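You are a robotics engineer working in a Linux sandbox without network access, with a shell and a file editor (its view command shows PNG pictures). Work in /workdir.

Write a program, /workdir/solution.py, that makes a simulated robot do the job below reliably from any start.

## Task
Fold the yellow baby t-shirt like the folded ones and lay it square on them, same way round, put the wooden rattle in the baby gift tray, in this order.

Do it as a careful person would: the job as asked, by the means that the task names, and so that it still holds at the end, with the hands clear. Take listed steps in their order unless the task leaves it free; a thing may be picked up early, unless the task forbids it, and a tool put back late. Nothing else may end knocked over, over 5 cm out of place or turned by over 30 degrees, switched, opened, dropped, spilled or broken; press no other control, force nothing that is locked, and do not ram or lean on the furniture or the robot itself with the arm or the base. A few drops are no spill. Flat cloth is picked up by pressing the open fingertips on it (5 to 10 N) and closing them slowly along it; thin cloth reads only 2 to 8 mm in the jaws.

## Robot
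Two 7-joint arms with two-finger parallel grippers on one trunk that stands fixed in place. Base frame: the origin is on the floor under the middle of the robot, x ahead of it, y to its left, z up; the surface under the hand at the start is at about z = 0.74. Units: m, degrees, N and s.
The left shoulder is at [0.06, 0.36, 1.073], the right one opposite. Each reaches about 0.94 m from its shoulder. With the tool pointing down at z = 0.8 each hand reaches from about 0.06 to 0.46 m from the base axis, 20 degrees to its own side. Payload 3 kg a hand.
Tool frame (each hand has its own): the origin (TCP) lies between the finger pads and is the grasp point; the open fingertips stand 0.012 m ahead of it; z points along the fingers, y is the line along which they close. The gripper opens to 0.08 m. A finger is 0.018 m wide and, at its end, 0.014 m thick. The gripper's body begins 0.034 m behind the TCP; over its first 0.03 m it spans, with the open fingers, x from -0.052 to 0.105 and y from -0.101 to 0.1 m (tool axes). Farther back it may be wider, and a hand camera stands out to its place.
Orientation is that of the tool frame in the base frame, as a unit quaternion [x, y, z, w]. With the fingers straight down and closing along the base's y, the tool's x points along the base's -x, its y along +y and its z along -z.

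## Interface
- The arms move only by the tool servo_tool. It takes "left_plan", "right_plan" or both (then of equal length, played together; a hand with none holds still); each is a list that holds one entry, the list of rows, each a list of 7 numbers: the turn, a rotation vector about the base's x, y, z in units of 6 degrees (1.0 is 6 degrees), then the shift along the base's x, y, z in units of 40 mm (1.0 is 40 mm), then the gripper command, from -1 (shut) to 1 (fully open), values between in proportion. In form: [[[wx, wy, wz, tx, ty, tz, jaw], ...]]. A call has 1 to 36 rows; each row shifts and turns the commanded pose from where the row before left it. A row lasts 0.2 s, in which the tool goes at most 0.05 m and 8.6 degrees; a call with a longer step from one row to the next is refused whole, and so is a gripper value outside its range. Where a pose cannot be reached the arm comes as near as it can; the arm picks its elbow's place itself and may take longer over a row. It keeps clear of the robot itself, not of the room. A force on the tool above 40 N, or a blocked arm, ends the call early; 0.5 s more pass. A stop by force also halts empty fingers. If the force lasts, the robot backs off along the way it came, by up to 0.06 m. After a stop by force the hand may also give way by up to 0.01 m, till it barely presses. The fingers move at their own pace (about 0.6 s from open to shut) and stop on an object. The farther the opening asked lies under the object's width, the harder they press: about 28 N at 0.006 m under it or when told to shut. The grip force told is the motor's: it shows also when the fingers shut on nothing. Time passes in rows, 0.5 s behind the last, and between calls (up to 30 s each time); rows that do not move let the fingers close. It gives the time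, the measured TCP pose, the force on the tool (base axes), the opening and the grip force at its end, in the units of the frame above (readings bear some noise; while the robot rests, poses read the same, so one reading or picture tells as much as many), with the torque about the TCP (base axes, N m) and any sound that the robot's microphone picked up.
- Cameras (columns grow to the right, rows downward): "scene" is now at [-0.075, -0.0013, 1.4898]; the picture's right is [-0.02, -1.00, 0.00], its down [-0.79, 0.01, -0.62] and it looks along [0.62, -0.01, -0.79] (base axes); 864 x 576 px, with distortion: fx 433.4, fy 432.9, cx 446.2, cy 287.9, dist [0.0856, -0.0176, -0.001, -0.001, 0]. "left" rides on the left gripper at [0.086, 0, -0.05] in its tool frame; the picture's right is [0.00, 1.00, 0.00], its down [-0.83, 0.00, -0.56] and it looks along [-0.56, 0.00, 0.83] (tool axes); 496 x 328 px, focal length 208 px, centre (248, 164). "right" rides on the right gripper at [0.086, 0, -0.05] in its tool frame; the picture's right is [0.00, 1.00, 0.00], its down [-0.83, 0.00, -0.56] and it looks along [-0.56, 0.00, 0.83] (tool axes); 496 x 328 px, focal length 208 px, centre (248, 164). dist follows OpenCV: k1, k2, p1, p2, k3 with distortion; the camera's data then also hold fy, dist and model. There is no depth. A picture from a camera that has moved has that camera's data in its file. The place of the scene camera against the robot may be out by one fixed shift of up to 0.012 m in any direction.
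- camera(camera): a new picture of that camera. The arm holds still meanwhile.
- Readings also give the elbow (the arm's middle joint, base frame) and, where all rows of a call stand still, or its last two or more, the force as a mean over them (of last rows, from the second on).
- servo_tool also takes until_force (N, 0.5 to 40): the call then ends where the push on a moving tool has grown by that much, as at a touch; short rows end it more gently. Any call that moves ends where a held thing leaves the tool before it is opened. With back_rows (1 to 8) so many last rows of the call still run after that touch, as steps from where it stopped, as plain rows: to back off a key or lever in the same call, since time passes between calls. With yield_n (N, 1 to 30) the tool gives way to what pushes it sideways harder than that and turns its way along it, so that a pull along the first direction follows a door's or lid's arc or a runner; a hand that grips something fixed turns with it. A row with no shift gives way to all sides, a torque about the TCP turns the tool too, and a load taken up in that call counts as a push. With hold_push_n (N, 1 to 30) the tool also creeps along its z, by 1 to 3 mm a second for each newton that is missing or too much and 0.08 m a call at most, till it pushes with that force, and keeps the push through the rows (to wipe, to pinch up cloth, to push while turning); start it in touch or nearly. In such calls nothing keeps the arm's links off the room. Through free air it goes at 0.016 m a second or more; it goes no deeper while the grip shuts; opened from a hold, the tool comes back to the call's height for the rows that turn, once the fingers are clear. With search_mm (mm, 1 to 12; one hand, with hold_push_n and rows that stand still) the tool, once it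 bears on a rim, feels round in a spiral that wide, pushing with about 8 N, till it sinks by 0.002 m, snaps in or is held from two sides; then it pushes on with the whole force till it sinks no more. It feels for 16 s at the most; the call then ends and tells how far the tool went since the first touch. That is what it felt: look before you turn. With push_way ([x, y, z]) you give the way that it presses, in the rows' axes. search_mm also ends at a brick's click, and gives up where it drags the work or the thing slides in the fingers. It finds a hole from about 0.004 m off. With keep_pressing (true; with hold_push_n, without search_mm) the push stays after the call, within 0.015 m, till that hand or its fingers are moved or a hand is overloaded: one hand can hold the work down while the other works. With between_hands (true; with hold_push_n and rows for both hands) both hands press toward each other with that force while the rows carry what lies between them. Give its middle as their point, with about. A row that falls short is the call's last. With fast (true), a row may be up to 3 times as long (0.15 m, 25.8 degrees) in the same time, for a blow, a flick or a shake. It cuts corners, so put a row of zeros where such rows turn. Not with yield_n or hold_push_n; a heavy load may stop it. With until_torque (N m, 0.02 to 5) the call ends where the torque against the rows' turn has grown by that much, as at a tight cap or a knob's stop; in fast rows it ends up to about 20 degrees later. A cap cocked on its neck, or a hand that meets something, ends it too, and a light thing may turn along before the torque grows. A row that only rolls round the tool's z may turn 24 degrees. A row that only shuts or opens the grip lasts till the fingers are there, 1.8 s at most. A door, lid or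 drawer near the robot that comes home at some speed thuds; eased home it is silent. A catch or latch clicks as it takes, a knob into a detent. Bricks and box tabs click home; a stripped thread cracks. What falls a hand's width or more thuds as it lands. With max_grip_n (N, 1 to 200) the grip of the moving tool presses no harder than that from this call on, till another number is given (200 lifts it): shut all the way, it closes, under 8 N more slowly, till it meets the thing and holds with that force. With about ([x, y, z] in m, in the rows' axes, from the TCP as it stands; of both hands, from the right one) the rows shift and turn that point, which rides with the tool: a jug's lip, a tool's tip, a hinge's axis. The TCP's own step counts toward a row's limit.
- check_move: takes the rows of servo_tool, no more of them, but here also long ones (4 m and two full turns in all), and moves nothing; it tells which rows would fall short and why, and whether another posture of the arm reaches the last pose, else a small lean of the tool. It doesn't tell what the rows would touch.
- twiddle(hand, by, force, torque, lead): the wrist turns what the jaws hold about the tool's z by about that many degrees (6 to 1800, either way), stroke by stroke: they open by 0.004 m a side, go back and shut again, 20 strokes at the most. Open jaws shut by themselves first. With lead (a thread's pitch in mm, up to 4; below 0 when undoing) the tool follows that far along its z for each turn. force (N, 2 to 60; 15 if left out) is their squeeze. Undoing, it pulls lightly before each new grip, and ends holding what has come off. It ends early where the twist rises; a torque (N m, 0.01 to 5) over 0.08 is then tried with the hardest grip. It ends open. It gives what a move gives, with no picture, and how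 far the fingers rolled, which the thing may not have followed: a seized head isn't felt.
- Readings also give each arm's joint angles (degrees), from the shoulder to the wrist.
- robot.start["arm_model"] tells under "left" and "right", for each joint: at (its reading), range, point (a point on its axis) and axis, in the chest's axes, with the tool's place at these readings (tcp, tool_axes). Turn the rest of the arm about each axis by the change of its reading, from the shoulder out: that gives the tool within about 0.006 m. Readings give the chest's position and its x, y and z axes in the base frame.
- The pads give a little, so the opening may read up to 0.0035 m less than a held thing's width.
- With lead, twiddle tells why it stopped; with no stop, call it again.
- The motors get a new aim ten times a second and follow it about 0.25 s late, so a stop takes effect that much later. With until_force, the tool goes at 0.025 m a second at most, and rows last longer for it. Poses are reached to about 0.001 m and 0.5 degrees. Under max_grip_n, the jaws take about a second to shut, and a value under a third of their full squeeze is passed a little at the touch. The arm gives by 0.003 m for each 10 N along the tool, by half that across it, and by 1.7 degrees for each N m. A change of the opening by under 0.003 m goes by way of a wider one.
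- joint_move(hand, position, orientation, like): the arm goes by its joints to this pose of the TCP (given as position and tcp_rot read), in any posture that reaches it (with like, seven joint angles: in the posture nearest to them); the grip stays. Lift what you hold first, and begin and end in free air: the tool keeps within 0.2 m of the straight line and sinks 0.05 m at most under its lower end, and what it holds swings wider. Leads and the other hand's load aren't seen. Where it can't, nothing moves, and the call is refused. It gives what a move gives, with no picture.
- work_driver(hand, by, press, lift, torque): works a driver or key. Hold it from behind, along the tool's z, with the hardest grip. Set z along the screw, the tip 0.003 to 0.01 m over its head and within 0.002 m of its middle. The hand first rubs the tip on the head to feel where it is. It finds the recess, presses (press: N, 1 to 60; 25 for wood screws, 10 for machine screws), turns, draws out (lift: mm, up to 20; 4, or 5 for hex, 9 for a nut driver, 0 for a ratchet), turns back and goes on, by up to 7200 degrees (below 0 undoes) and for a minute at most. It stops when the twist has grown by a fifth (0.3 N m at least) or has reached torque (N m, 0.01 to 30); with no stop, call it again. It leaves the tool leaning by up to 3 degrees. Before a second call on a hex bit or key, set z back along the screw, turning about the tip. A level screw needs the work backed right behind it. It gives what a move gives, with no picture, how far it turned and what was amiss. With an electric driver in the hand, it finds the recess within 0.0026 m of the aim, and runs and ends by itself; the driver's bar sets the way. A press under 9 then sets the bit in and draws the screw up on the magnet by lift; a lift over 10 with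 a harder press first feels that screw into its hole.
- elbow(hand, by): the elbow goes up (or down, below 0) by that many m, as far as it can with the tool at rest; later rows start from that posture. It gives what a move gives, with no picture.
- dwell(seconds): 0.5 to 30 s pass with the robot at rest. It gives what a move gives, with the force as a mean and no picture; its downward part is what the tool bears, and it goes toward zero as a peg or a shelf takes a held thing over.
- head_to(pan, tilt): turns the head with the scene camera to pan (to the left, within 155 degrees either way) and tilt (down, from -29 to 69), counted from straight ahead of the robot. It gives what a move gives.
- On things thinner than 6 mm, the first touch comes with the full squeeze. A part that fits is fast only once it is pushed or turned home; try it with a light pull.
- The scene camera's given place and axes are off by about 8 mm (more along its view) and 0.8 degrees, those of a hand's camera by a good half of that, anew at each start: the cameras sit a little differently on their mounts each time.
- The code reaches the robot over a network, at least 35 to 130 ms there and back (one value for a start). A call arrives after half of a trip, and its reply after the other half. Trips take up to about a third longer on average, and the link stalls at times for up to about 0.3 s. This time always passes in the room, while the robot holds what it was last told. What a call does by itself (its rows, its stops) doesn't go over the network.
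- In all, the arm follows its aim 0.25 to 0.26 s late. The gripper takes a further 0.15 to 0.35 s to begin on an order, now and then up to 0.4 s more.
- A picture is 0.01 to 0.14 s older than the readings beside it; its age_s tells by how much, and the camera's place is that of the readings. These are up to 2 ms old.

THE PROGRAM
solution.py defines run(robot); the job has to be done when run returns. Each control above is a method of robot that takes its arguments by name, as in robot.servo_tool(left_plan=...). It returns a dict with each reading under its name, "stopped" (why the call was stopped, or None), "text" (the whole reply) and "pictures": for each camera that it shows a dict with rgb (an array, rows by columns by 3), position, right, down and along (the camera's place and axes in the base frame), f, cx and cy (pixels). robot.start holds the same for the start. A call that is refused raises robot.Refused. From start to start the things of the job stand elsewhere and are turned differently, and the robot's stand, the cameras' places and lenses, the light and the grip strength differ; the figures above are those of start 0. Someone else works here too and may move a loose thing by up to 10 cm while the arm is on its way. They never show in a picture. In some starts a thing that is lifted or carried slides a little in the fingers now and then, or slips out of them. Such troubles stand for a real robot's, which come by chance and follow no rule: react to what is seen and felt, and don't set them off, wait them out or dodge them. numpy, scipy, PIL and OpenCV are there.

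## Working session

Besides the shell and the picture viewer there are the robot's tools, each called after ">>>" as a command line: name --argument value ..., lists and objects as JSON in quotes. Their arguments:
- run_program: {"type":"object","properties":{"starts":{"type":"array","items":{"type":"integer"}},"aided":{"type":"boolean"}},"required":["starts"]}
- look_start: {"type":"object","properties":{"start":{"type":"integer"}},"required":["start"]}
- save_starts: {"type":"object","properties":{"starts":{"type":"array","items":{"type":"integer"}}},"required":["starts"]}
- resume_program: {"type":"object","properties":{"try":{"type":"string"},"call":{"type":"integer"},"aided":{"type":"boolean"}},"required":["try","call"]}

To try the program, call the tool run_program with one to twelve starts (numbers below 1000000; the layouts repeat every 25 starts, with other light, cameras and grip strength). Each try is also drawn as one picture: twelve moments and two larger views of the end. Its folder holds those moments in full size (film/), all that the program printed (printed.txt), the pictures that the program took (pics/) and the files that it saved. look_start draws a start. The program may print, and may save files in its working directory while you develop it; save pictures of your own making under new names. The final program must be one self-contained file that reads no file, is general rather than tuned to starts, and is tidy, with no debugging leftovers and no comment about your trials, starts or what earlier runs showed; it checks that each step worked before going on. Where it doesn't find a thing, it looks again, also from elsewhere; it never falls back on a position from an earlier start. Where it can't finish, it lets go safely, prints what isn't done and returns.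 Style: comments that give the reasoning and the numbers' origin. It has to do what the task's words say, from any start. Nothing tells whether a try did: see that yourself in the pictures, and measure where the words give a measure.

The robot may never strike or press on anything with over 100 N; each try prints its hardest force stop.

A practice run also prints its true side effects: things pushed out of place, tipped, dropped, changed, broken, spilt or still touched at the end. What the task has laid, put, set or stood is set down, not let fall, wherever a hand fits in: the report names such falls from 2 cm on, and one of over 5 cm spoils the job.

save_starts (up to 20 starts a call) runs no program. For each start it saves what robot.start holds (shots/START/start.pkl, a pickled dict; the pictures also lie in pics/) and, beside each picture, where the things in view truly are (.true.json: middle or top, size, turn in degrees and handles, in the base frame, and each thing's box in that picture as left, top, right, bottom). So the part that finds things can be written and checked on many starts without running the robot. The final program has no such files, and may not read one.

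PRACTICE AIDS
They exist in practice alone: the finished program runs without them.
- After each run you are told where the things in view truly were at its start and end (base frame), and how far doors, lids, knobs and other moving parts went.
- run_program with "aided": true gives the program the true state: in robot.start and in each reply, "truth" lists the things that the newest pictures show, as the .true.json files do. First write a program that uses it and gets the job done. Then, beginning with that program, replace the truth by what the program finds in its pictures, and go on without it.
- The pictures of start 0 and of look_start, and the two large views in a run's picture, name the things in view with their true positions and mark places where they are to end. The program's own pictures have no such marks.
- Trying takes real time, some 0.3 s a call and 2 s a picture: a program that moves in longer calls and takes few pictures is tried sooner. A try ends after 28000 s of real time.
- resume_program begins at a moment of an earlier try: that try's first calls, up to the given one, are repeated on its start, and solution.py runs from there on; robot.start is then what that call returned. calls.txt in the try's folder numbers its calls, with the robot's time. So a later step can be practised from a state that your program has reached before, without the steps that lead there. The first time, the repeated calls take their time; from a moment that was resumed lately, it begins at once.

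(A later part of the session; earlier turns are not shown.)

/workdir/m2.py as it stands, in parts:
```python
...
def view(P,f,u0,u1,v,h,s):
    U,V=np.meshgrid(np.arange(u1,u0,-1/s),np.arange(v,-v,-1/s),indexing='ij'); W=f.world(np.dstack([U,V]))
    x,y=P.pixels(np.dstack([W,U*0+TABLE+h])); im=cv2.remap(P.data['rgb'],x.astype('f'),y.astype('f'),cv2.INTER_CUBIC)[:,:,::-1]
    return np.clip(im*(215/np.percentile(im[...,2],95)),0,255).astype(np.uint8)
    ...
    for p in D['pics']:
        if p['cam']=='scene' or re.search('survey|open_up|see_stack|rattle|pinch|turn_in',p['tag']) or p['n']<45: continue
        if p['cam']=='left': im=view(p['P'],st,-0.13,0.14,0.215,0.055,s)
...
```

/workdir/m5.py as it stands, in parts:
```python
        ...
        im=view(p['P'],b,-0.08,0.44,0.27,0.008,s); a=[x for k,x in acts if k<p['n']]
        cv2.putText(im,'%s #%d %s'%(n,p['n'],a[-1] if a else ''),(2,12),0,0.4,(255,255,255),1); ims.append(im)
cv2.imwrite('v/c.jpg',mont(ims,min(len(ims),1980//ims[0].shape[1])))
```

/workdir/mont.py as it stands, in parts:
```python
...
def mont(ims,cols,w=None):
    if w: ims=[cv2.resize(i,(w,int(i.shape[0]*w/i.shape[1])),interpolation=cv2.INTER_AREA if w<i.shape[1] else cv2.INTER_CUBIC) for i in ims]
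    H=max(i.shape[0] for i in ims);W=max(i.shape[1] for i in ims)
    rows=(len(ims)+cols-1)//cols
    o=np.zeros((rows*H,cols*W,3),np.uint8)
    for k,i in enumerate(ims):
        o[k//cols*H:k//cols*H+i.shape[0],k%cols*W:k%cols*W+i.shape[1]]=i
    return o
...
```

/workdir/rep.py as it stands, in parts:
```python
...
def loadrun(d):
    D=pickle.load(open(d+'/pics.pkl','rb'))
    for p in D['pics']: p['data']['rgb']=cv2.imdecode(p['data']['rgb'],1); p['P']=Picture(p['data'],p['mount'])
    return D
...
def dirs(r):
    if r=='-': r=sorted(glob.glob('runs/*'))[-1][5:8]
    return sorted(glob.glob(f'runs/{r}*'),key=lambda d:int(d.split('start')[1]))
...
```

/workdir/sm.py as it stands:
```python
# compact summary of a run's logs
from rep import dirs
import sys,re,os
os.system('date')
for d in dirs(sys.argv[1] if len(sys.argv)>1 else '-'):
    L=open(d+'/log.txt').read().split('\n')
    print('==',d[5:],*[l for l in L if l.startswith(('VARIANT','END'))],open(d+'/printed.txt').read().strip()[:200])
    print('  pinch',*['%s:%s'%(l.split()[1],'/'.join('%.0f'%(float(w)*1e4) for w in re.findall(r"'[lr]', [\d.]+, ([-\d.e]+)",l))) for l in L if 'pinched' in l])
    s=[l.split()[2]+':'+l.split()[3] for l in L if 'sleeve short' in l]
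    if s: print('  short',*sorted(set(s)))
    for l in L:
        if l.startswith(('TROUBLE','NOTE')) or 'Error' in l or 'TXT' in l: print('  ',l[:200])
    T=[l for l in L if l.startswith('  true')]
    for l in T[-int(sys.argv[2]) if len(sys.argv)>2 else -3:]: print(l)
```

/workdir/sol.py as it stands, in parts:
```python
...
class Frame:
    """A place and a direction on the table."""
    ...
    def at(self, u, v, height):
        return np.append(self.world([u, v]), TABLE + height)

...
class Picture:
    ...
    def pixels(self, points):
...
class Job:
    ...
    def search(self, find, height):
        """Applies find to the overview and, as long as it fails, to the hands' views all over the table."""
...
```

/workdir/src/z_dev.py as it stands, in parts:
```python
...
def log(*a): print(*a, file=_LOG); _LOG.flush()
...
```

>>> run_program --starts '[25,29,30,31,32,38,51,54,55,56,63,81]' --aided true

```text
start 25: the program ran to its end; ended at 224 s after 113 calls; force stops 0; side effects: none; picture: runs/041_start25/film.png
truly, at the start (base frame, m): yellow baby t-shirt middle [0.489, -0.143, 0.761], its own corners (two of the hem, then the upper outer ends) [[0.415, -0.211, 0.742], [0.467, -0.204, 0.761], [0.567, -0.237, 0.743], [0.467, -0.045, 0.741]], the middle of its top edge [0.569, -0.186, 0.748], 26% lying open; wooden rattle middle [0.734, 0.141, 0.76], turned -70.0 degrees; tray top [0.482, 0.197, 0.745], turned -91.0 degrees; long lavender rose middle [0.696, 0.368, 0.754], turned 180.0 degrees; folded baby t-shirt middle [0.537, 0.195, 0.775], turned -90.0 degrees; folded baby t-shirt middle [0.537, 0.194, 0.755], turned -91.0 degrees; short lavender rose middle [0.574, 0.412, 0.754], turned 0.0 degrees; long lavender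 rose middle [0.696, 0.457, 0.754], turned 180.0 degrees; baby gift tray middle [0.482, 0.197, 0.751], turned -91.0 degrees; short lavender rose middle [0.574, 0.502, 0.754], turned 0.0 degrees; short lavender rose middle [0.575, 0.562, 0.754], turned 0.0 degrees; handle peg middle [0.565, -0.531, 0.771], turned -90.0 degrees; short lavender rose middle [0.575, 0.622, 0.754], turned 0.0 degrees; peg block middle [0.565, -0.555, 0.757], turned -90.0 degrees; handle peg middle [0.565, -0.579, 0.771], turned -90.0 degrees
truly, at the end (base frame, m): yellow baby t-shirt middle [0.587, -0.193, 0.745], its own corners (two of the hem, then the upper outer ends) [[0.673, 0.017, 0.743], [0.549, -0.165, 0.741], [0.659, -0.411, 0.748], [0.433, -0.078, 0.745]], the middle of its top edge [0.484, -0.286, 0.742], 71% lying open; wooden rattle middle [0.734, 0.141, 0.76], turned -70.0 degrees; tray top [0.482, 0.197, 0.745], turned -91.0 degrees; handle peg middle [0.565, -0.531, 0.771], turned -90.0 degrees; handle peg middle [0.565, -0.579, 0.771], turned -90.0 degrees; long lavender rose middle [0.696, 0.457, 0.754], turned 180.0 degrees; peg block middle [0.565, -0.555, 0.757], turned -90.0 degrees; long lavender rose middle [0.696, 0.368, 0.754], turned 180.0 degrees; eight-sided vase middle [0.55, 0.74, 0.84], turned -68.0 degrees; short lavender rose middle [0.574, 0.502, 0.754], turned 0.0 degrees; short divider middle [0.675, -0.555, 0.768], turned 0.0 degrees; short lavender rose middle [0.575, 0.562, 0.754], turned 0.0 degrees; short lavender rose middle [0.574, 0.412, 0.754], turned 0.0 degrees; stem grid middle [0.392, 0.74, 0.774], turned -68.0 degrees; short lavender rose middle [0.575, 0.622, 0.754], turned 0.0 degrees; long divider middle [0.75, -0.519, 0.768],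 turned 0.0 degrees

start 29: the program ran to its end; ended at 234 s after 117 calls; force stops 0; side effects: none; picture: runs/041_start29/film.png
truly, at the start (base frame, m): yellow baby t-shirt middle [0.494, -0.116, 0.761], its own corners (two of the hem, then the upper outer ends) [[0.41, -0.171, 0.742], [0.463, -0.173, 0.761], [0.556, -0.222, 0.743], [0.49, -0.016, 0.741]], the middle of its top edge [0.567, -0.172, 0.748], 27% lying open; wooden rattle middle [0.783, 0.171, 0.76], turned 179.0 degrees; tray top [0.476, 0.18, 0.745], turned -86.0 degrees; folded baby t-shirt middle [0.531, 0.182, 0.775], turned -86.0 degrees; folded baby t-shirt middle [0.533, 0.185, 0.755], turned -87.0 degrees; baby gift tray middle [0.476, 0.18, 0.751], turned -86.0 degrees; long lavender rose middle [0.696, 0.368, 0.754], turned 180.0 degrees; long lavender rose middle [0.696, 0.457, 0.754], turned 180.0 degrees; short lavender rose middle [0.574, 0.412, 0.754], turned 0.0 degrees; handle peg middle [0.565, -0.531, 0.771], turned -90.0 degrees
truly, at the end (base frame, m): yellow baby t-shirt middle [0.589, -0.205, 0.747], its own corners (two of the hem, then the upper outer ends) [[0.45, -0.09, 0.745], [0.482, -0.325, 0.746], [0.611, -0.39, 0.741], [0.639, 0.001, 0.751]], the middle of its top edge [0.551, -0.19, 0.746], 61% lying open; wooden rattle middle [0.783, 0.171, 0.76], turned 179.0 degrees; tray top [0.476, 0.18, 0.745], turned -86.0 degrees; handle peg middle [0.565, -0.531, 0.771], turned -90.0 degrees; handle peg middle [0.565, -0.579, 0.771], turned -90.0 degrees; long lavender rose middle [0.696, 0.457, 0.754], turned 180.0 degrees; peg block middle [0.565, -0.555, 0.757], turned -90.0 degrees; long lavender rose middle [0.696, 0.368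, 0.754], turned 180.0 degrees; eight-sided vase middle [0.55, 0.74, 0.84], turned -68.0 degrees; short lavender rose middle [0.574, 0.502, 0.754], turned 0.0 degrees; short divider middle [0.675, -0.555, 0.768], turned 0.0 degrees; short lavender rose middle [0.575, 0.562, 0.754], turned 0.0 degrees; short lavender rose middle [0.574, 0.412, 0.754], turned 0.0 degrees; stem grid middle [0.392, 0.74, 0.774], turned -68.0 degrees; short lavender rose middle [0.575, 0.622, 0.754], turned 0.0 degrees; long divider middle [0.75, -0.519, 0.768], turned 0.0 degrees

start 30: the program ran to its end; ended at 261 s after 120 calls; force stops 0; side effects: none; picture: runs/041_start30/film.png
truly, at the start (base frame, m): yellow baby t-shirt middle [0.516, -0.098, 0.762], its own corners (two of the hem, then the upper outer ends) [[0.433, -0.16, 0.742], [0.488, -0.157, 0.76], [0.585, -0.201, 0.743], [0.505, 0.001, 0.755]], the middle of its top edge [0.591, -0.153, 0.749], 26% lying open; wooden rattle middle [0.8, 0.051, 0.76], turned 61.0 degrees; tray top [0.47, 0.103, 0.745], turned -70.0 degrees; folded baby t-shirt middle [0.522, 0.121, 0.775], turned -69.0 degrees; folded baby t-shirt middle [0.522, 0.127, 0.755], turned -70.0 degrees; long lavender rose middle [0.646, 0.318, 0.754], turned 180.0 degrees; baby gift tray middle [0.47, 0.103, 0.751], turned -70.0 degrees; long lavender rose middle [0.646, 0.407, 0.754], turned 180.0 degrees; handle peg middle [0.515, -0.581, 0.771], turned -90.0 degrees; short lavender rose middle [0.524, 0.362, 0.754], turned 0.0 degrees; long divider middle [0.7, -0.569, 0.768], turned 0.0 degrees; peg block middle [0.515, -0.605, 0.757], turned -90.0 degrees; short divider middle [0.625, -0.605, 0.768], turned 0.0 degrees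; handle peg middle [0.515, -0.629, 0.771], turned -90.0 degrees; short lavender rose middle [0.524, 0.452, 0.754], turned 0.0 degrees
truly, at the end (base frame, m): yellow baby t-shirt middle [0.573, -0.265, 0.746], its own corners (two of the hem, then the upper outer ends) [[0.4, -0.158, 0.742], [0.443, -0.399, 0.751], [0.681, -0.445, 0.742], [0.581, -0.064, 0.75]], the middle of its top edge [0.56, -0.271, 0.746], 67% lying open; wooden rattle middle [0.8, 0.051, 0.76], turned 61.0 degrees; tray top [0.469, 0.105, 0.745], turned -70.0 degrees; handle peg middle [0.515, -0.581, 0.771], turned -90.0 degrees; eight-sided vase middle [0.5, 0.69, 0.84], turned -68.0 degrees; handle peg middle [0.515, -0.629, 0.771], turned -90.0 degrees; long lavender rose middle [0.646, 0.407, 0.754], turned 180.0 degrees; peg block middle [0.515, -0.605, 0.757], turned -90.0 degrees; short lavender rose middle [0.525, 0.512, 0.754], turned 0.0 degrees; short lavender rose middle [0.524, 0.452, 0.754], turned 0.0 degrees; short lavender rose middle [0.525, 0.572, 0.754], turned 0.0 degrees; short divider middle [0.625, -0.605, 0.768], turned 0.0 degrees; long lavender rose middle [0.646, 0.318, 0.754], turned 180.0 degrees; stem grid middle [0.342, 0.69, 0.774], turned -68.0 degrees; short lavender rose middle [0.524, 0.362, 0.754], turned 0.0 degrees; long divider middle [0.7, -0.569, 0.768], turned 0.0 degrees

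start 31: the program ran to its end; ended at 251 s after 122 calls; force stops 0; side effects: none; picture: runs/041_start31/film.png
truly, at the start (base frame, m): yellow baby t-shirt middle [0.467, -0.232, 0.761], its own corners (two of the hem, then the upper outer ends) [[0.44, -0.328, 0.742], [0.481, -0.295, 0.761], [0.583, -0.27, 0.743], [0.397, -0.16, 0.741]], the middle of its top edge [0.558, -0.226, 0.748], 27% lying open; wooden rattle middle [0.739, 0.199, 0.76], turned 69.0 degrees; tray top [0.463, 0.083, 0.745], turned -86.0 degrees; folded baby t-shirt middle [0.518, 0.085, 0.775], turned -86.0 degrees; folded baby t-shirt middle [0.52, 0.088, 0.755], turned -87.0 degrees; long lavender rose middle [0.646, 0.318, 0.754], turned 180.0 degrees; baby gift tray middle [0.463, 0.083, 0.751], turned -86.0 degrees; short lavender rose middle [0.524, 0.362, 0.754], turned 0.0 degrees; long lavender rose middle [0.646, 0.407, 0.754], turned 180.0 degrees; short lavender rose middle [0.524, 0.452, 0.754], turned 0.0 degrees; short lavender rose middle [0.525, 0.512, 0.754], turned 0.0 degrees; handle peg middle [0.515, -0.581, 0.771], turned -90.0 degrees
truly, at the end (base frame, m): yellow baby t-shirt middle [0.612, -0.295, 0.747], its own corners (two of the hem, then the upper outer ends) [[0.589, -0.086, 0.742], [0.493, -0.231, 0.742], [0.579, -0.441, 0.743], [0.495, -0.305, 0.747]], the middle of its top edge [0.677, -0.409, 0.762], 53% lying open; wooden rattle middle [0.739, 0.199, 0.76], turned 69.0 degrees; tray top [0.463, 0.083, 0.745], turned -86.0 degrees; handle peg middle [0.515, -0.581, 0.771], turned -90.0 degrees; eight-sided vase middle [0.5, 0.69, 0.84], turned -68.0 degrees; handle peg middle [0.515, -0.629, 0.771], turned -90.0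 degrees; long lavender rose middle [0.646, 0.407, 0.754], turned 180.0 degrees; peg block middle [0.515, -0.605, 0.757], turned -90.0 degrees; short lavender rose middle [0.525, 0.512, 0.754], turned 0.0 degrees; short lavender rose middle [0.524, 0.452, 0.754], turned 0.0 degrees; short lavender rose middle [0.525, 0.572, 0.754], turned 0.0 degrees; long lavender rose middle [0.646, 0.318, 0.754], turned 180.0 degrees; short divider middle [0.625, -0.605, 0.768], turned 0.0 degrees; stem grid middle [0.342, 0.69, 0.774], turned -68.0 degrees; short lavender rose middle [0.524, 0.362, 0.754], turned 0.0 degrees; long divider middle [0.7, -0.569, 0.768], turned 0.0 degrees

start 32: the program ran to its end; ended at 211 s after 107 calls; force stops 0; side effects: none; picture: runs/041_start32/film.png
truly, at the start (base frame, m): yellow baby t-shirt middle [0.407, -0.243, 0.761], its own corners (two of the hem, then the upper outer ends) [[0.346, -0.323, 0.742], [0.397, -0.307, 0.761], [0.501, -0.322, 0.743], [0.369, -0.151, 0.741]], the middle of its top edge [0.494, -0.271, 0.748], 27% lying open; wooden rattle middle [0.759, 0.045, 0.76], turned 145.0 degrees; tray top [0.451, 0.044, 0.745], turned -87.0 degrees; short lavender rose middle [0.524, 0.262, 0.754], turned 0.0 degrees; folded baby t-shirt middle [0.506, 0.045, 0.775], turned -87.0 degrees; long lavender rose middle [0.646, 0.218, 0.754], turned 180.0 degrees; folded baby t-shirt middle [0.508, 0.047, 0.755], turned -88.0 degrees; short lavender rose middle [0.524, 0.352, 0.754], turned 0.0 degrees; long lavender rose middle [0.646, 0.307, 0.754], turned 180.0 degrees; baby gift tray middle [0.451, 0.044, 0.751], turned -87.0 degrees; handle peg middle [0.515, -0.681, 0.771], turned -90.0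 degrees; short lavender rose middle [0.524, 0.412, 0.754], turned 0.0 degrees; peg block middle [0.515, -0.705, 0.757], turned -90.0 degrees; handle peg middle [0.515, -0.729, 0.771], turned -90.0 degrees; short lavender rose middle [0.524, 0.472, 0.754], turned 0.0 degrees; short divider middle [0.625, -0.705, 0.768], turned 0.0 degrees
truly, at the end (base frame, m): yellow baby t-shirt middle [0.593, -0.334, 0.745], its own corners (two of the hem, then the upper outer ends) [[0.572, -0.114, 0.743], [0.564, -0.306, 0.741], [0.743, -0.497, 0.75], [0.399, -0.311, 0.745]], the middle of its top edge [0.545, -0.472, 0.742], 72% lying open; wooden rattle middle [0.759, 0.045, 0.76], turned 145.0 degrees; tray top [0.451, 0.044, 0.745], turned -87.0 degrees; eight-sided vase middle [0.5, 0.59, 0.84], turned -67.0 degrees; stem grid middle [0.342, 0.59, 0.774], turned -67.0 degrees; handle peg middle [0.515, -0.681, 0.771], turned -90.0 degrees; short lavender rose middle [0.524, 0.472, 0.754], turned 0.0 degrees; short lavender rose middle [0.524, 0.412, 0.754], turned 0.0 degrees; long lavender rose middle [0.646, 0.307, 0.754], turned 180.0 degrees; handle peg middle [0.515, -0.729, 0.771], turned -90.0 degrees; peg block middle [0.515, -0.705, 0.757], turned -90.0 degrees; short lavender rose middle [0.524, 0.352, 0.754], turned 0.0 degrees; short divider middle [0.625, -0.705, 0.768], turned 0.0 degrees; bow collar middle [0.68, 0.59, 0.755], turned 90.0 degrees; long lavender rose middle [0.646, 0.218, 0.754], turned 180.0 degrees; long divider middle [0.7, -0.669, 0.768], turned 0.0 degrees

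start 38: the program ran to its end; ended at 226 s after 112 calls; force stops 0; side effects: none; picture: runs/041_start38/film.png
truly, at the start (base frame, m): yellow baby t-shirt middle [0.447, -0.153, 0.761], its own corners (two of the hem, then the upper outer ends) [[0.37, -0.218, 0.742], [0.423, -0.214, 0.761], [0.522, -0.251, 0.743], [0.429, -0.055, 0.741]], the middle of its top edge [0.526, -0.2, 0.748], 27% lying open; wooden rattle middle [0.737, 0.194, 0.76], turned -93.0 degrees; tray top [0.424, 0.102, 0.745], turned -92.0 degrees; long lavender rose middle [0.646, 0.318, 0.754], turned 180.0 degrees; short lavender rose middle [0.524, 0.362, 0.754], turned 0.0 degrees; folded baby t-shirt middle [0.479, 0.098, 0.775], turned -92.0 degrees; long lavender rose middle [0.646, 0.407, 0.754], turned 180.0 degrees; folded baby t-shirt middle [0.479, 0.097, 0.755], turned -93.0 degrees; short lavender rose middle [0.524, 0.452, 0.754], turned 0.0 degrees; baby gift tray middle [0.424, 0.102, 0.751], turned -92.0 degrees; short lavender rose middle [0.525, 0.512, 0.754], turned 0.0 degrees; short lavender rose middle [0.525, 0.572, 0.754], turned 0.0 degrees; handle peg middle [0.515, -0.581, 0.771], turned -90.0 degrees; long divider middle [0.7, -0.569, 0.768], turned 0.0 degrees; short divider middle [0.625, -0.605, 0.768], turned 0.0 degrees
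truly, at the end (base frame, m): yellow baby t-shirt middle [0.573, -0.288, 0.745], its own corners (two of the hem, then the upper outer ends) [[0.6, -0.068, 0.742], [0.551, -0.259, 0.742], [0.686, -0.472, 0.741], [0.382, -0.217, 0.747]], the middle of its top edge [0.493, -0.406, 0.742], 76% lying open; wooden rattle middle [0.737, 0.194, 0.76], turned -93.0 degrees; tray top [0.424, 0.102, 0.745], turned -92.0 degrees; handle peg middle [0.515, -0.581, 0.771], turned -90.0 degrees; handle peg middle [0.515, -0.629, 0.771], turned -90.0 degrees; eight-sided vase middle [0.5, 0.69, 0.84], turned -68.0 degrees; long lavender rose middle [0.646, 0.407, 0.754], turned 180.0 degrees; peg block middle [0.515, -0.605, 0.757], turned -90.0 degrees; short lavender rose middle [0.525, 0.512, 0.754], turned 0.0 degrees; short lavender rose middle [0.524, 0.452, 0.754], turned 0.0 degrees; short lavender rose middle [0.525, 0.572, 0.754], turned 0.0 degrees; short divider middle [0.625, -0.605, 0.768], turned 0.0 degrees; long lavender rose middle [0.646, 0.318, 0.754], turned 180.0 degrees; stem grid middle [0.342, 0.69, 0.774], turned -68.0 degrees; short lavender rose middle [0.524, 0.362, 0.754], turned 0.0 degrees; long divider middle [0.7, -0.569, 0.768], turned 0.0 degrees

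start 51: the program ran to its end; ended at 236 s after 109 calls; force stops 0; side effects: none; picture: runs/041_start51/film.png
truly, at the start (base frame, m): yellow baby t-shirt middle [0.587, -0.08, 0.761], its own corners (two of the hem, then the upper outer ends) [[0.524, -0.158, 0.742], [0.575, -0.144, 0.761], [0.679, -0.161, 0.743], [0.551, 0.013, 0.741]], the middle of its top edge [0.673, -0.111, 0.748], 27% lying open; wooden rattle middle [0.831, 0.087, 0.76], turned 116.0 degrees; tray top [0.583, 0.189, 0.745], turned -97.0 degrees; folded baby t-shirt middle [0.637, 0.181, 0.775], turned -96.0 degrees; baby gift tray middle [0.583, 0.189, 0.751], turned -97.0 degrees; folded baby t-shirt middle [0.637, 0.176, 0.755], turned -97.0 degrees; long lavender rose middle [0.796, 0.368, 0.754], turned 180.0 degrees; long lavender rose middle [0.796, 0.457, 0.754], turned 180.0 degrees; short lavender rose middle [0.674, 0.412, 0.754], turned 0.0 degrees
truly, at the end (base frame, m): yellow baby t-shirt middle [0.644, -0.185, 0.746], its own corners (two of the hem, then the upper outer ends) [[0.47, -0.092, 0.742], [0.526, -0.328, 0.75], [0.718, -0.374, 0.742], [0.645, 0.016, 0.759]], the middle of its top edge [0.63, -0.191, 0.746], 67% lying open; wooden rattle middle [0.831, 0.087, 0.76], turned 116.0 degrees; tray top [0.583, 0.189, 0.745], turned -97.0 degrees; handle peg middle [0.665, -0.531, 0.771], turned -90.0 degrees; handle peg middle [0.665, -0.579, 0.771], turned -90.0 degrees; long lavender rose middle [0.796, 0.457, 0.754], turned 180.0 degrees; peg block middle [0.665, -0.555, 0.757], turned -90.0 degrees; stem grid middle [0.492, 0.74, 0.774], turned -68.0 degrees; long lavender rose middle [0.796, 0.368, 0.754], turned 180.0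 degrees; eight-sided vase middle [0.65, 0.74, 0.84], turned -68.0 degrees; short divider middle [0.775, -0.555, 0.768], turned 0.0 degrees; short lavender rose middle [0.674, 0.502, 0.754], turned 0.0 degrees; short lavender rose middle [0.675, 0.562, 0.754], turned 0.0 degrees; short lavender rose middle [0.674, 0.412, 0.754], turned 0.0 degrees; short lavender rose middle [0.675, 0.622, 0.754], turned 0.0 degrees

start 54: the program ran to its end; ended at 218 s after 113 calls; force stops 0; side effects: none; picture: runs/041_start54/film.png
truly, at the start (base frame, m): yellow baby t-shirt middle [0.494, -0.116, 0.761], its own corners (two of the hem, then the upper outer ends) [[0.41, -0.171, 0.742], [0.463, -0.173, 0.761], [0.556, -0.222, 0.743], [0.49, -0.016, 0.741]], the middle of its top edge [0.567, -0.172, 0.748], 27% lying open; wooden rattle middle [0.783, 0.171, 0.76], turned 179.0 degrees; tray top [0.476, 0.18, 0.745], turned -86.0 degrees; long lavender rose middle [0.696, 0.368, 0.754], turned 180.0 degrees; short lavender rose middle [0.574, 0.412, 0.754], turned 0.0 degrees; long lavender rose middle [0.696, 0.457, 0.754], turned 180.0 degrees; folded baby t-shirt middle [0.531, 0.182, 0.775], turned -86.0 degrees; short lavender rose middle [0.574, 0.502, 0.754], turned 0.0 degrees; folded baby t-shirt middle [0.533, 0.185, 0.755], turned -87.0 degrees; baby gift tray middle [0.476, 0.18, 0.751], turned -86.0 degrees; short lavender rose middle [0.574, 0.562, 0.754], turned 0.0 degrees; short lavender rose middle [0.574, 0.622, 0.754], turned 0.0 degrees; long divider middle [0.75, -0.519, 0.768], turned 0.0 degrees
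truly, at the end (base frame, m): yellow baby t-shirt middle [0.585, -0.205, 0.745], its own corners (two of the hem, then the upper outer ends) [[0.654, 0.009, 0.746], [0.525, -0.186, 0.743], [0.672, -0.414, 0.748], [0.43, -0.094, 0.744]], the middle of its top edge [0.489, -0.305, 0.742], 69% lying open; wooden rattle middle [0.783, 0.171, 0.76], turned 179.0 degrees; tray top [0.476, 0.18, 0.745], turned -86.0 degrees; handle peg middle [0.565, -0.531, 0.771], turned -90.0 degrees; handle peg middle [0.565, -0.579, 0.771], turned -90.0 degrees; long lavender rose middle [0.696, 0.457, 0.754], turned 180.0 degrees; peg block middle [0.565, -0.555, 0.757], turned -90.0 degrees; long lavender rose middle [0.696, 0.368, 0.754], turned 180.0 degrees; eight-sided vase middle [0.55, 0.74, 0.84], turned -67.0 degrees; short divider middle [0.675, -0.555, 0.768], turned 0.0 degrees; short lavender rose middle [0.574, 0.502, 0.754], turned 0.0 degrees; short lavender rose middle [0.574, 0.562, 0.754], turned 0.0 degrees; short lavender rose middle [0.574, 0.412, 0.754], turned 0.0 degrees; stem grid middle [0.392, 0.74, 0.774], turned -67.0 degrees; short lavender rose middle [0.574, 0.622, 0.754], turned 0.0 degrees; long divider middle [0.75, -0.519, 0.768], turned 0.0 degrees

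start 55: the program ran to its end; ended at 186 s after 102 calls; force stops 0; side effects: none; picture: runs/041_start55/film.png
truly, at the start (base frame, m): yellow baby t-shirt middle [0.516, -0.098, 0.762], its own corners (two of the hem, then the upper outer ends) [[0.433, -0.16, 0.742], [0.488, -0.157, 0.76], [0.585, -0.201, 0.743], [0.505, 0.001, 0.755]], the middle of its top edge [0.591, -0.153, 0.749], 26% lying open; wooden rattle middle [0.8, 0.051, 0.76], turned 61.0 degrees; tray top [0.47, 0.103, 0.745], turned -70.0 degrees; folded baby t-shirt middle [0.522, 0.121, 0.775], turned -69.0 degrees; folded baby t-shirt middle [0.522, 0.127, 0.755], turned -70.0 degrees; long lavender rose middle [0.646, 0.318, 0.754], turned 180.0 degrees; short lavender rose middle [0.524, 0.362, 0.754], turned 0.0 degrees; baby gift tray middle [0.47, 0.103, 0.751], turned -70.0 degrees; long lavender rose middle [0.646, 0.407, 0.754], turned 180.0 degrees; short lavender rose middle [0.524, 0.452, 0.754], turned 0.0 degrees; short lavender rose middle [0.525, 0.512, 0.754], turned 0.0 degrees
truly, at the end (base frame, m): yellow baby t-shirt middle [0.507, -0.28, 0.746], its own corners (two of the hem, then the upper outer ends) [[0.652, -0.11, 0.745], [0.695, -0.348, 0.747], [0.485, -0.459, 0.743], [0.431, -0.16, 0.741]], the middle of its top edge [0.351, -0.316, 0.742], 88% lying open; wooden rattle middle [0.8, 0.051, 0.76], turned 61.0 degrees; tray top [0.47, 0.104, 0.745], turned -70.0 degrees; handle peg middle [0.515, -0.581, 0.771], turned -90.0 degrees; handle peg middle [0.515, -0.629, 0.771], turned -90.0 degrees; eight-sided vase middle [0.5, 0.69, 0.84], turned -68.0 degrees; long lavender rose middle [0.646, 0.407, 0.754], turned 180.0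 degrees; peg block middle [0.515, -0.605, 0.757], turned -90.0 degrees; short lavender rose middle [0.525, 0.512, 0.754], turned 0.0 degrees; short lavender rose middle [0.524, 0.452, 0.754], turned 0.0 degrees; short divider middle [0.625, -0.605, 0.768], turned 0.0 degrees; short lavender rose middle [0.525, 0.572, 0.754], turned 0.0 degrees; long lavender rose middle [0.646, 0.318, 0.754], turned 180.0 degrees; stem grid middle [0.342, 0.69, 0.774], turned -68.0 degrees; short lavender rose middle [0.524, 0.362, 0.754], turned 0.0 degrees; long divider middle [0.7, -0.569, 0.768], turned 0.0 degrees

start 56: the program ran to its end; ended at 171 s after 96 calls; force stops 0; side effects: none; picture: runs/041_start56/film.png
truly, at the start (base frame, m): yellow baby t-shirt middle [0.467, -0.232, 0.761], its own corners (two of the hem, then the upper outer ends) [[0.44, -0.328, 0.742], [0.481, -0.295, 0.761], [0.583, -0.27, 0.743], [0.397, -0.16, 0.741]], the middle of its top edge [0.558, -0.226, 0.748], 27% lying open; wooden rattle middle [0.739, 0.199, 0.76], turned 69.0 degrees; tray top [0.463, 0.083, 0.745], turned -86.0 degrees; short lavender rose middle [0.524, 0.362, 0.754], turned 0.0 degrees; long lavender rose middle [0.646, 0.318, 0.754], turned 180.0 degrees; folded baby t-shirt middle [0.518, 0.085, 0.775], turned -86.0 degrees; long lavender rose middle [0.646, 0.407, 0.754], turned 180.0 degrees; short lavender rose middle [0.524, 0.452, 0.754], turned 0.0 degrees; folded baby t-shirt middle [0.52, 0.088, 0.755], turned -87.0 degrees; baby gift tray middle [0.463, 0.083, 0.751], turned -86.0 degrees; short lavender rose middle [0.525, 0.512, 0.754], turned 0.0 degrees; handle peg middle [0.515, -0.581, 0.771], turned -90.0 degrees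; short lavender rose middle [0.525, 0.572, 0.754], turned 0.0 degrees; peg block middle [0.515, -0.605, 0.757], turned -90.0 degrees; handle peg middle [0.515, -0.629, 0.771], turned -90.0 degrees
truly, at the end (base frame, m): yellow baby t-shirt middle [0.505, -0.282, 0.745], its own corners (two of the hem, then the upper outer ends) [[0.646, -0.116, 0.748], [0.704, -0.347, 0.752], [0.49, -0.468, 0.741], [0.362, -0.174, 0.756]], the middle of its top edge [0.354, -0.326, 0.742], 91% lying open; wooden rattle middle [0.739, 0.199, 0.76], turned 69.0 degrees; tray top [0.463, 0.083, 0.745], turned -86.0 degrees; handle peg middle [0.515, -0.581, 0.771], turned -90.0 degrees; eight-sided vase middle [0.5, 0.69, 0.84], turned -68.0 degrees; handle peg middle [0.515, -0.629, 0.771], turned -90.0 degrees; long lavender rose middle [0.646, 0.407, 0.754], turned 180.0 degrees; peg block middle [0.515, -0.605, 0.757], turned -90.0 degrees; short lavender rose middle [0.525, 0.512, 0.754], turned 0.0 degrees; short lavender rose middle [0.524, 0.452, 0.754], turned 0.0 degrees; short lavender rose middle [0.525, 0.572, 0.754], turned 0.0 degrees; short divider middle [0.625, -0.605, 0.768], turned 0.0 degrees; long lavender rose middle [0.646, 0.318, 0.754], turned 180.0 degrees; stem grid middle [0.342, 0.69, 0.774], turned -68.0 degrees; short lavender rose middle [0.524, 0.362, 0.754], turned 0.0 degrees; long divider middle [0.7, -0.569, 0.768], turned 0.0 degrees

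start 63: the program ran to its end; ended at 238 s after 114 calls; force stops 0; side effects: none; picture: runs/041_start63/film.png
truly, at the start (base frame, m): yellow baby t-shirt middle [0.447, -0.153, 0.761], its own corners (two of the hem, then the upper outer ends) [[0.37, -0.218, 0.742], [0.423, -0.214, 0.761], [0.522, -0.251, 0.743], [0.429, -0.055, 0.741]], the middle of its top edge [0.526, -0.2, 0.748], 27% lying open; wooden rattle middle [0.737, 0.194, 0.76], turned -93.0 degrees; tray top [0.424, 0.102, 0.745], turned -92.0 degrees; long lavender rose middle [0.646, 0.318, 0.754], turned 180.0 degrees; folded baby t-shirt middle [0.479, 0.099, 0.775], turned -92.0 degrees; long lavender rose middle [0.646, 0.407, 0.754], turned 180.0 degrees; short lavender rose middle [0.524, 0.362, 0.754], turned 0.0 degrees; folded baby t-shirt middle [0.479, 0.097, 0.755], turned -93.0 degrees; baby gift tray middle [0.424, 0.102, 0.751], turned -92.0 degrees; short lavender rose middle [0.524, 0.452, 0.754], turned 0.0 degrees; short lavender rose middle [0.524, 0.512, 0.754], turned 0.0 degrees; handle peg middle [0.515, -0.581, 0.771], turned -90.0 degrees; long divider middle [0.7, -0.569, 0.768], turned 0.0 degrees; short divider middle [0.625, -0.605, 0.768], turned 0.0 degrees; peg block middle [0.515, -0.605, 0.757], turned -90.0 degrees; handle peg middle [0.515, -0.629, 0.771], turned -90.0 degrees
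truly, at the end (base frame, m): yellow baby t-shirt middle [0.58, -0.294, 0.746], its own corners (two of the hem, then the upper outer ends) [[0.608, -0.081, 0.742], [0.559, -0.254, 0.741], [0.727, -0.465, 0.752], [0.39, -0.239, 0.747]], the middle of its top edge [0.521, -0.413, 0.742], 73% lying open; wooden rattle middle [0.737, 0.194, 0.76], turned -93.0 degrees; tray top [0.424, 0.102, 0.745], turned -92.0 degrees; handle peg middle [0.515, -0.581, 0.771], turned -90.0 degrees; handle peg middle [0.515, -0.629, 0.771], turned -90.0 degrees; eight-sided vase middle [0.5, 0.69, 0.84], turned -67.0 degrees; long lavender rose middle [0.646, 0.407, 0.754], turned 180.0 degrees; peg block middle [0.515, -0.605, 0.757], turned -90.0 degrees; short lavender rose middle [0.524, 0.512, 0.754], turned 0.0 degrees; short lavender rose middle [0.524, 0.452, 0.754], turned 0.0 degrees; short lavender rose middle [0.524, 0.572, 0.754], turned 0.0 degrees; short divider middle [0.625, -0.605, 0.768], turned 0.0 degrees; long lavender rose middle [0.646, 0.318, 0.754], turned 180.0 degrees; stem grid middle [0.342, 0.69, 0.774], turned -67.0 degrees; short lavender rose middle [0.524, 0.362, 0.754], turned 0.0 degrees; long divider middle [0.7, -0.569, 0.768], turned 0.0 degrees

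start 81: the program ran to its end; ended at 170 s after 98 calls; force stops 0; side effects: none; picture: runs/041_start81/film.png
truly, at the start (base frame, m): yellow baby t-shirt middle [0.467, -0.232, 0.761], its own corners (two of the hem, then the upper outer ends) [[0.44, -0.328, 0.742], [0.481, -0.295, 0.761], [0.583, -0.27, 0.743], [0.397, -0.16, 0.741]], the middle of its top edge [0.558, -0.226, 0.748], 27% lying open; wooden rattle middle [0.739, 0.199, 0.76], turned 69.0 degrees; tray top [0.463, 0.083, 0.745], turned -86.0 degrees; long lavender rose middle [0.646, 0.318, 0.754], turned 180.0 degrees; folded baby t-shirt middle [0.518, 0.085, 0.775], turned -86.0 degrees; short lavender rose middle [0.524, 0.362, 0.754], turned 0.0 degrees; long lavender rose middle [0.646, 0.407, 0.754], turned 180.0 degrees; folded baby t-shirt middle [0.52, 0.088, 0.755], turned -87.0 degrees; baby gift tray middle [0.463, 0.083, 0.751], turned -86.0 degrees; short lavender rose middle [0.524, 0.452, 0.754], turned 0.0 degrees; short lavender rose middle [0.525, 0.512, 0.754], turned 0.0 degrees; short lavender rose middle [0.525, 0.572, 0.754], turned 0.0 degrees; handle peg middle [0.515, -0.581, 0.771], turned -90.0 degrees
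truly, at the end (base frame, m): yellow baby t-shirt middle [0.519, -0.265, 0.746], its own corners (two of the hem, then the upper outer ends) [[0.659, -0.107, 0.75], [0.711, -0.351, 0.743], [0.475, -0.457, 0.741], [0.439, -0.173, 0.741]], the middle of its top edge [0.364, -0.292, 0.742], 87% lying open; wooden rattle middle [0.739, 0.199, 0.76], turned 69.0 degrees; tray top [0.463, 0.083, 0.745], turned -86.0 degrees; handle peg middle [0.515, -0.581, 0.771], turned -90.0 degrees; eight-sided vase middle [0.5, 0.69, 0.84], turned -68.0 degrees; handle peg middle [0.515, -0.629, 0.771], turned -90.0 degrees; long lavender rose middle [0.646, 0.407, 0.754], turned 180.0 degrees; peg block middle [0.515, -0.605, 0.757], turned -90.0 degrees; short lavender rose middle [0.525, 0.512, 0.754], turned 0.0 degrees; short lavender rose middle [0.524, 0.452, 0.754], turned 0.0 degrees; long lavender rose middle [0.646, 0.318, 0.754], turned 180.0 degrees; short lavender rose middle [0.525, 0.572, 0.754], turned 0.0 degrees; short divider middle [0.625, -0.605, 0.768], turned 0.0 degrees; stem grid middle [0.342, 0.69, 0.774], turned -68.0 degrees; short lavender rose middle [0.524, 0.362, 0.754], turned 0.0 degrees; long divider middle [0.7, -0.569, 0.768], turned 0.0 degrees
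```

```bash
cd /workdir && python3 sm.py 041 1 | grep -v "^  short\|^  true\|^  pinch" | cut -c1-170; cat > m6.py <<'E'
# one column per start: the last overhead picture after each action
from m2 import *
s=int(sys.argv[2]); cols=[]; hs=[]
for d in dirs(sys.argv[1]):
    n=d.split('start')[1]
    if len(sys.argv)>3 and sys.argv[3]!='-' and n not in sys.argv[3].split(','): continue
    D=loadrun(d); b=Frame(*D['job']['bench']); ims={}
    acts=[(int(l.split()[1]),l.split()[2]) for l in open(d+'/log.txt') if l.startswith('>')]
    for p in D['pics']:
        if p['tag'].endswith('hang'):
            x,y=p['P'].pixels(b.at(0.15,0,0.17)); hs.append(cv2.getRectSubPix(p['data']['rgb'][:,:,::-1].copy(),(300,200),(float(x),float(y))))
        if p['cam']!='right' or re.search('survey|open_up|see_stack|rattle|pinch|turn_in',p['tag']) or p['n']<(int(sys.argv[4]) if len(sys.argv)>4 else 35): continue
        im=view(p['P'],b,-0.06,0.40,0.25,0.008,s); a=[x for x in acts if x[0]<p['n']][-1]
        cv2.putText(im,'%s #%d %s'%(n,p['n'],a[1]),(2,12),0,0.4,(255,255,255),1); ims[a]=im
    cols.append(np.vstack(list(ims.values())[:int(sys.argv[5]) if len(sys.argv)>5 else 12]))
H=max(len(c) for c in cols); cv2.imwrite('v/c.jpg',np.hstack([np.pad(c,((0,H-len(c)),(0,1),(0,0))) for c in cols]))
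if hs: cv2.imwrite('v/b.jpg',mont(hs,6))
E
python3 m6.py 041 328
```

```text
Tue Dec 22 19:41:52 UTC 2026
== 041_start25 END 113 real 684 
   TROUBLE 73 shake_out/pinch the fingers have not caught the cloth
   TROUBLE 105 open_up/spread/pinch the shirt has been moved
== 041_start29 END 117 real 984 
   TROUBLE 73 shake_out/pinch the fingers have not caught the cloth
== 041_start30 END 120 real 1005 
   TROUBLE 73 shake_out/pinch the fingers have not caught the cloth
== 041_start31 END 122 real 946 
     TXT 35 left hand out of reach, approached as far as the arm can: row 5 (row 5: the arm would meet the other arm; short by 0.005 m and 1.0 degrees)
   TROUBLE 74 shake_out/pinch the fingers have not caught the cloth
== 041_start32 END 107 real 713 
   TROUBLE 73 shake_out/pinch the fingers have not caught the cloth
   TROUBLE 82 open_up the yellow shirt is not in view
== 041_start38 END 112 real 719 
   TROUBLE 73 shake_out/pinch the fingers have not caught the cloth
   TROUBLE 104 open_up/spread/pinch the shirt has been moved
== 041_start51 END 109 real 905 
   TROUBLE 65 shake_out/pinch stopped in row 2 (right hand): the held thing left the tool; the commanded pose is now the measured one
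== 041_start54 END 113 real 759 
   TROUBLE 73 shake_out/pinch the fingers have not caught the cloth
   TROUBLE 105 open_up/spread/pinch the shirt has been moved
== 041_start55 END 102 real 500 
   TROUBLE 73 shake_out/pinch the fingers have not caught the cloth
   TROUBLE 86 open_up/spread/pinch the shirt has been moved
   TROUBLE 97 open_up the yellow shirt is not in view
== 041_start56 END 96 real 472 
   TROUBLE 73 shake_out/pinch the fingers have not caught the cloth
   TROUBLE 82 open_up the yellow shirt is not in view
   TROUBLE 90 open_up the yellow shirt is not in view
== 041_start63 END 114 real 821 
   TROUBLE 73 shake_out/pinch the fingers have not caught the cloth
   TROUBLE 106 open_up/spread/pinch the shirt has been moved
== 041_start81 END 97 real 479 
   TROUBLE 40  joint_move was refused: it found no way there; nothing moved
   TROUBLE 74 shake_out/pinch the fingers have not caught the cloth
   TROUBLE 84 open_up the yellow shirt is not in view
   TROUBLE 92 open_up the yellow shirt is not in view
```

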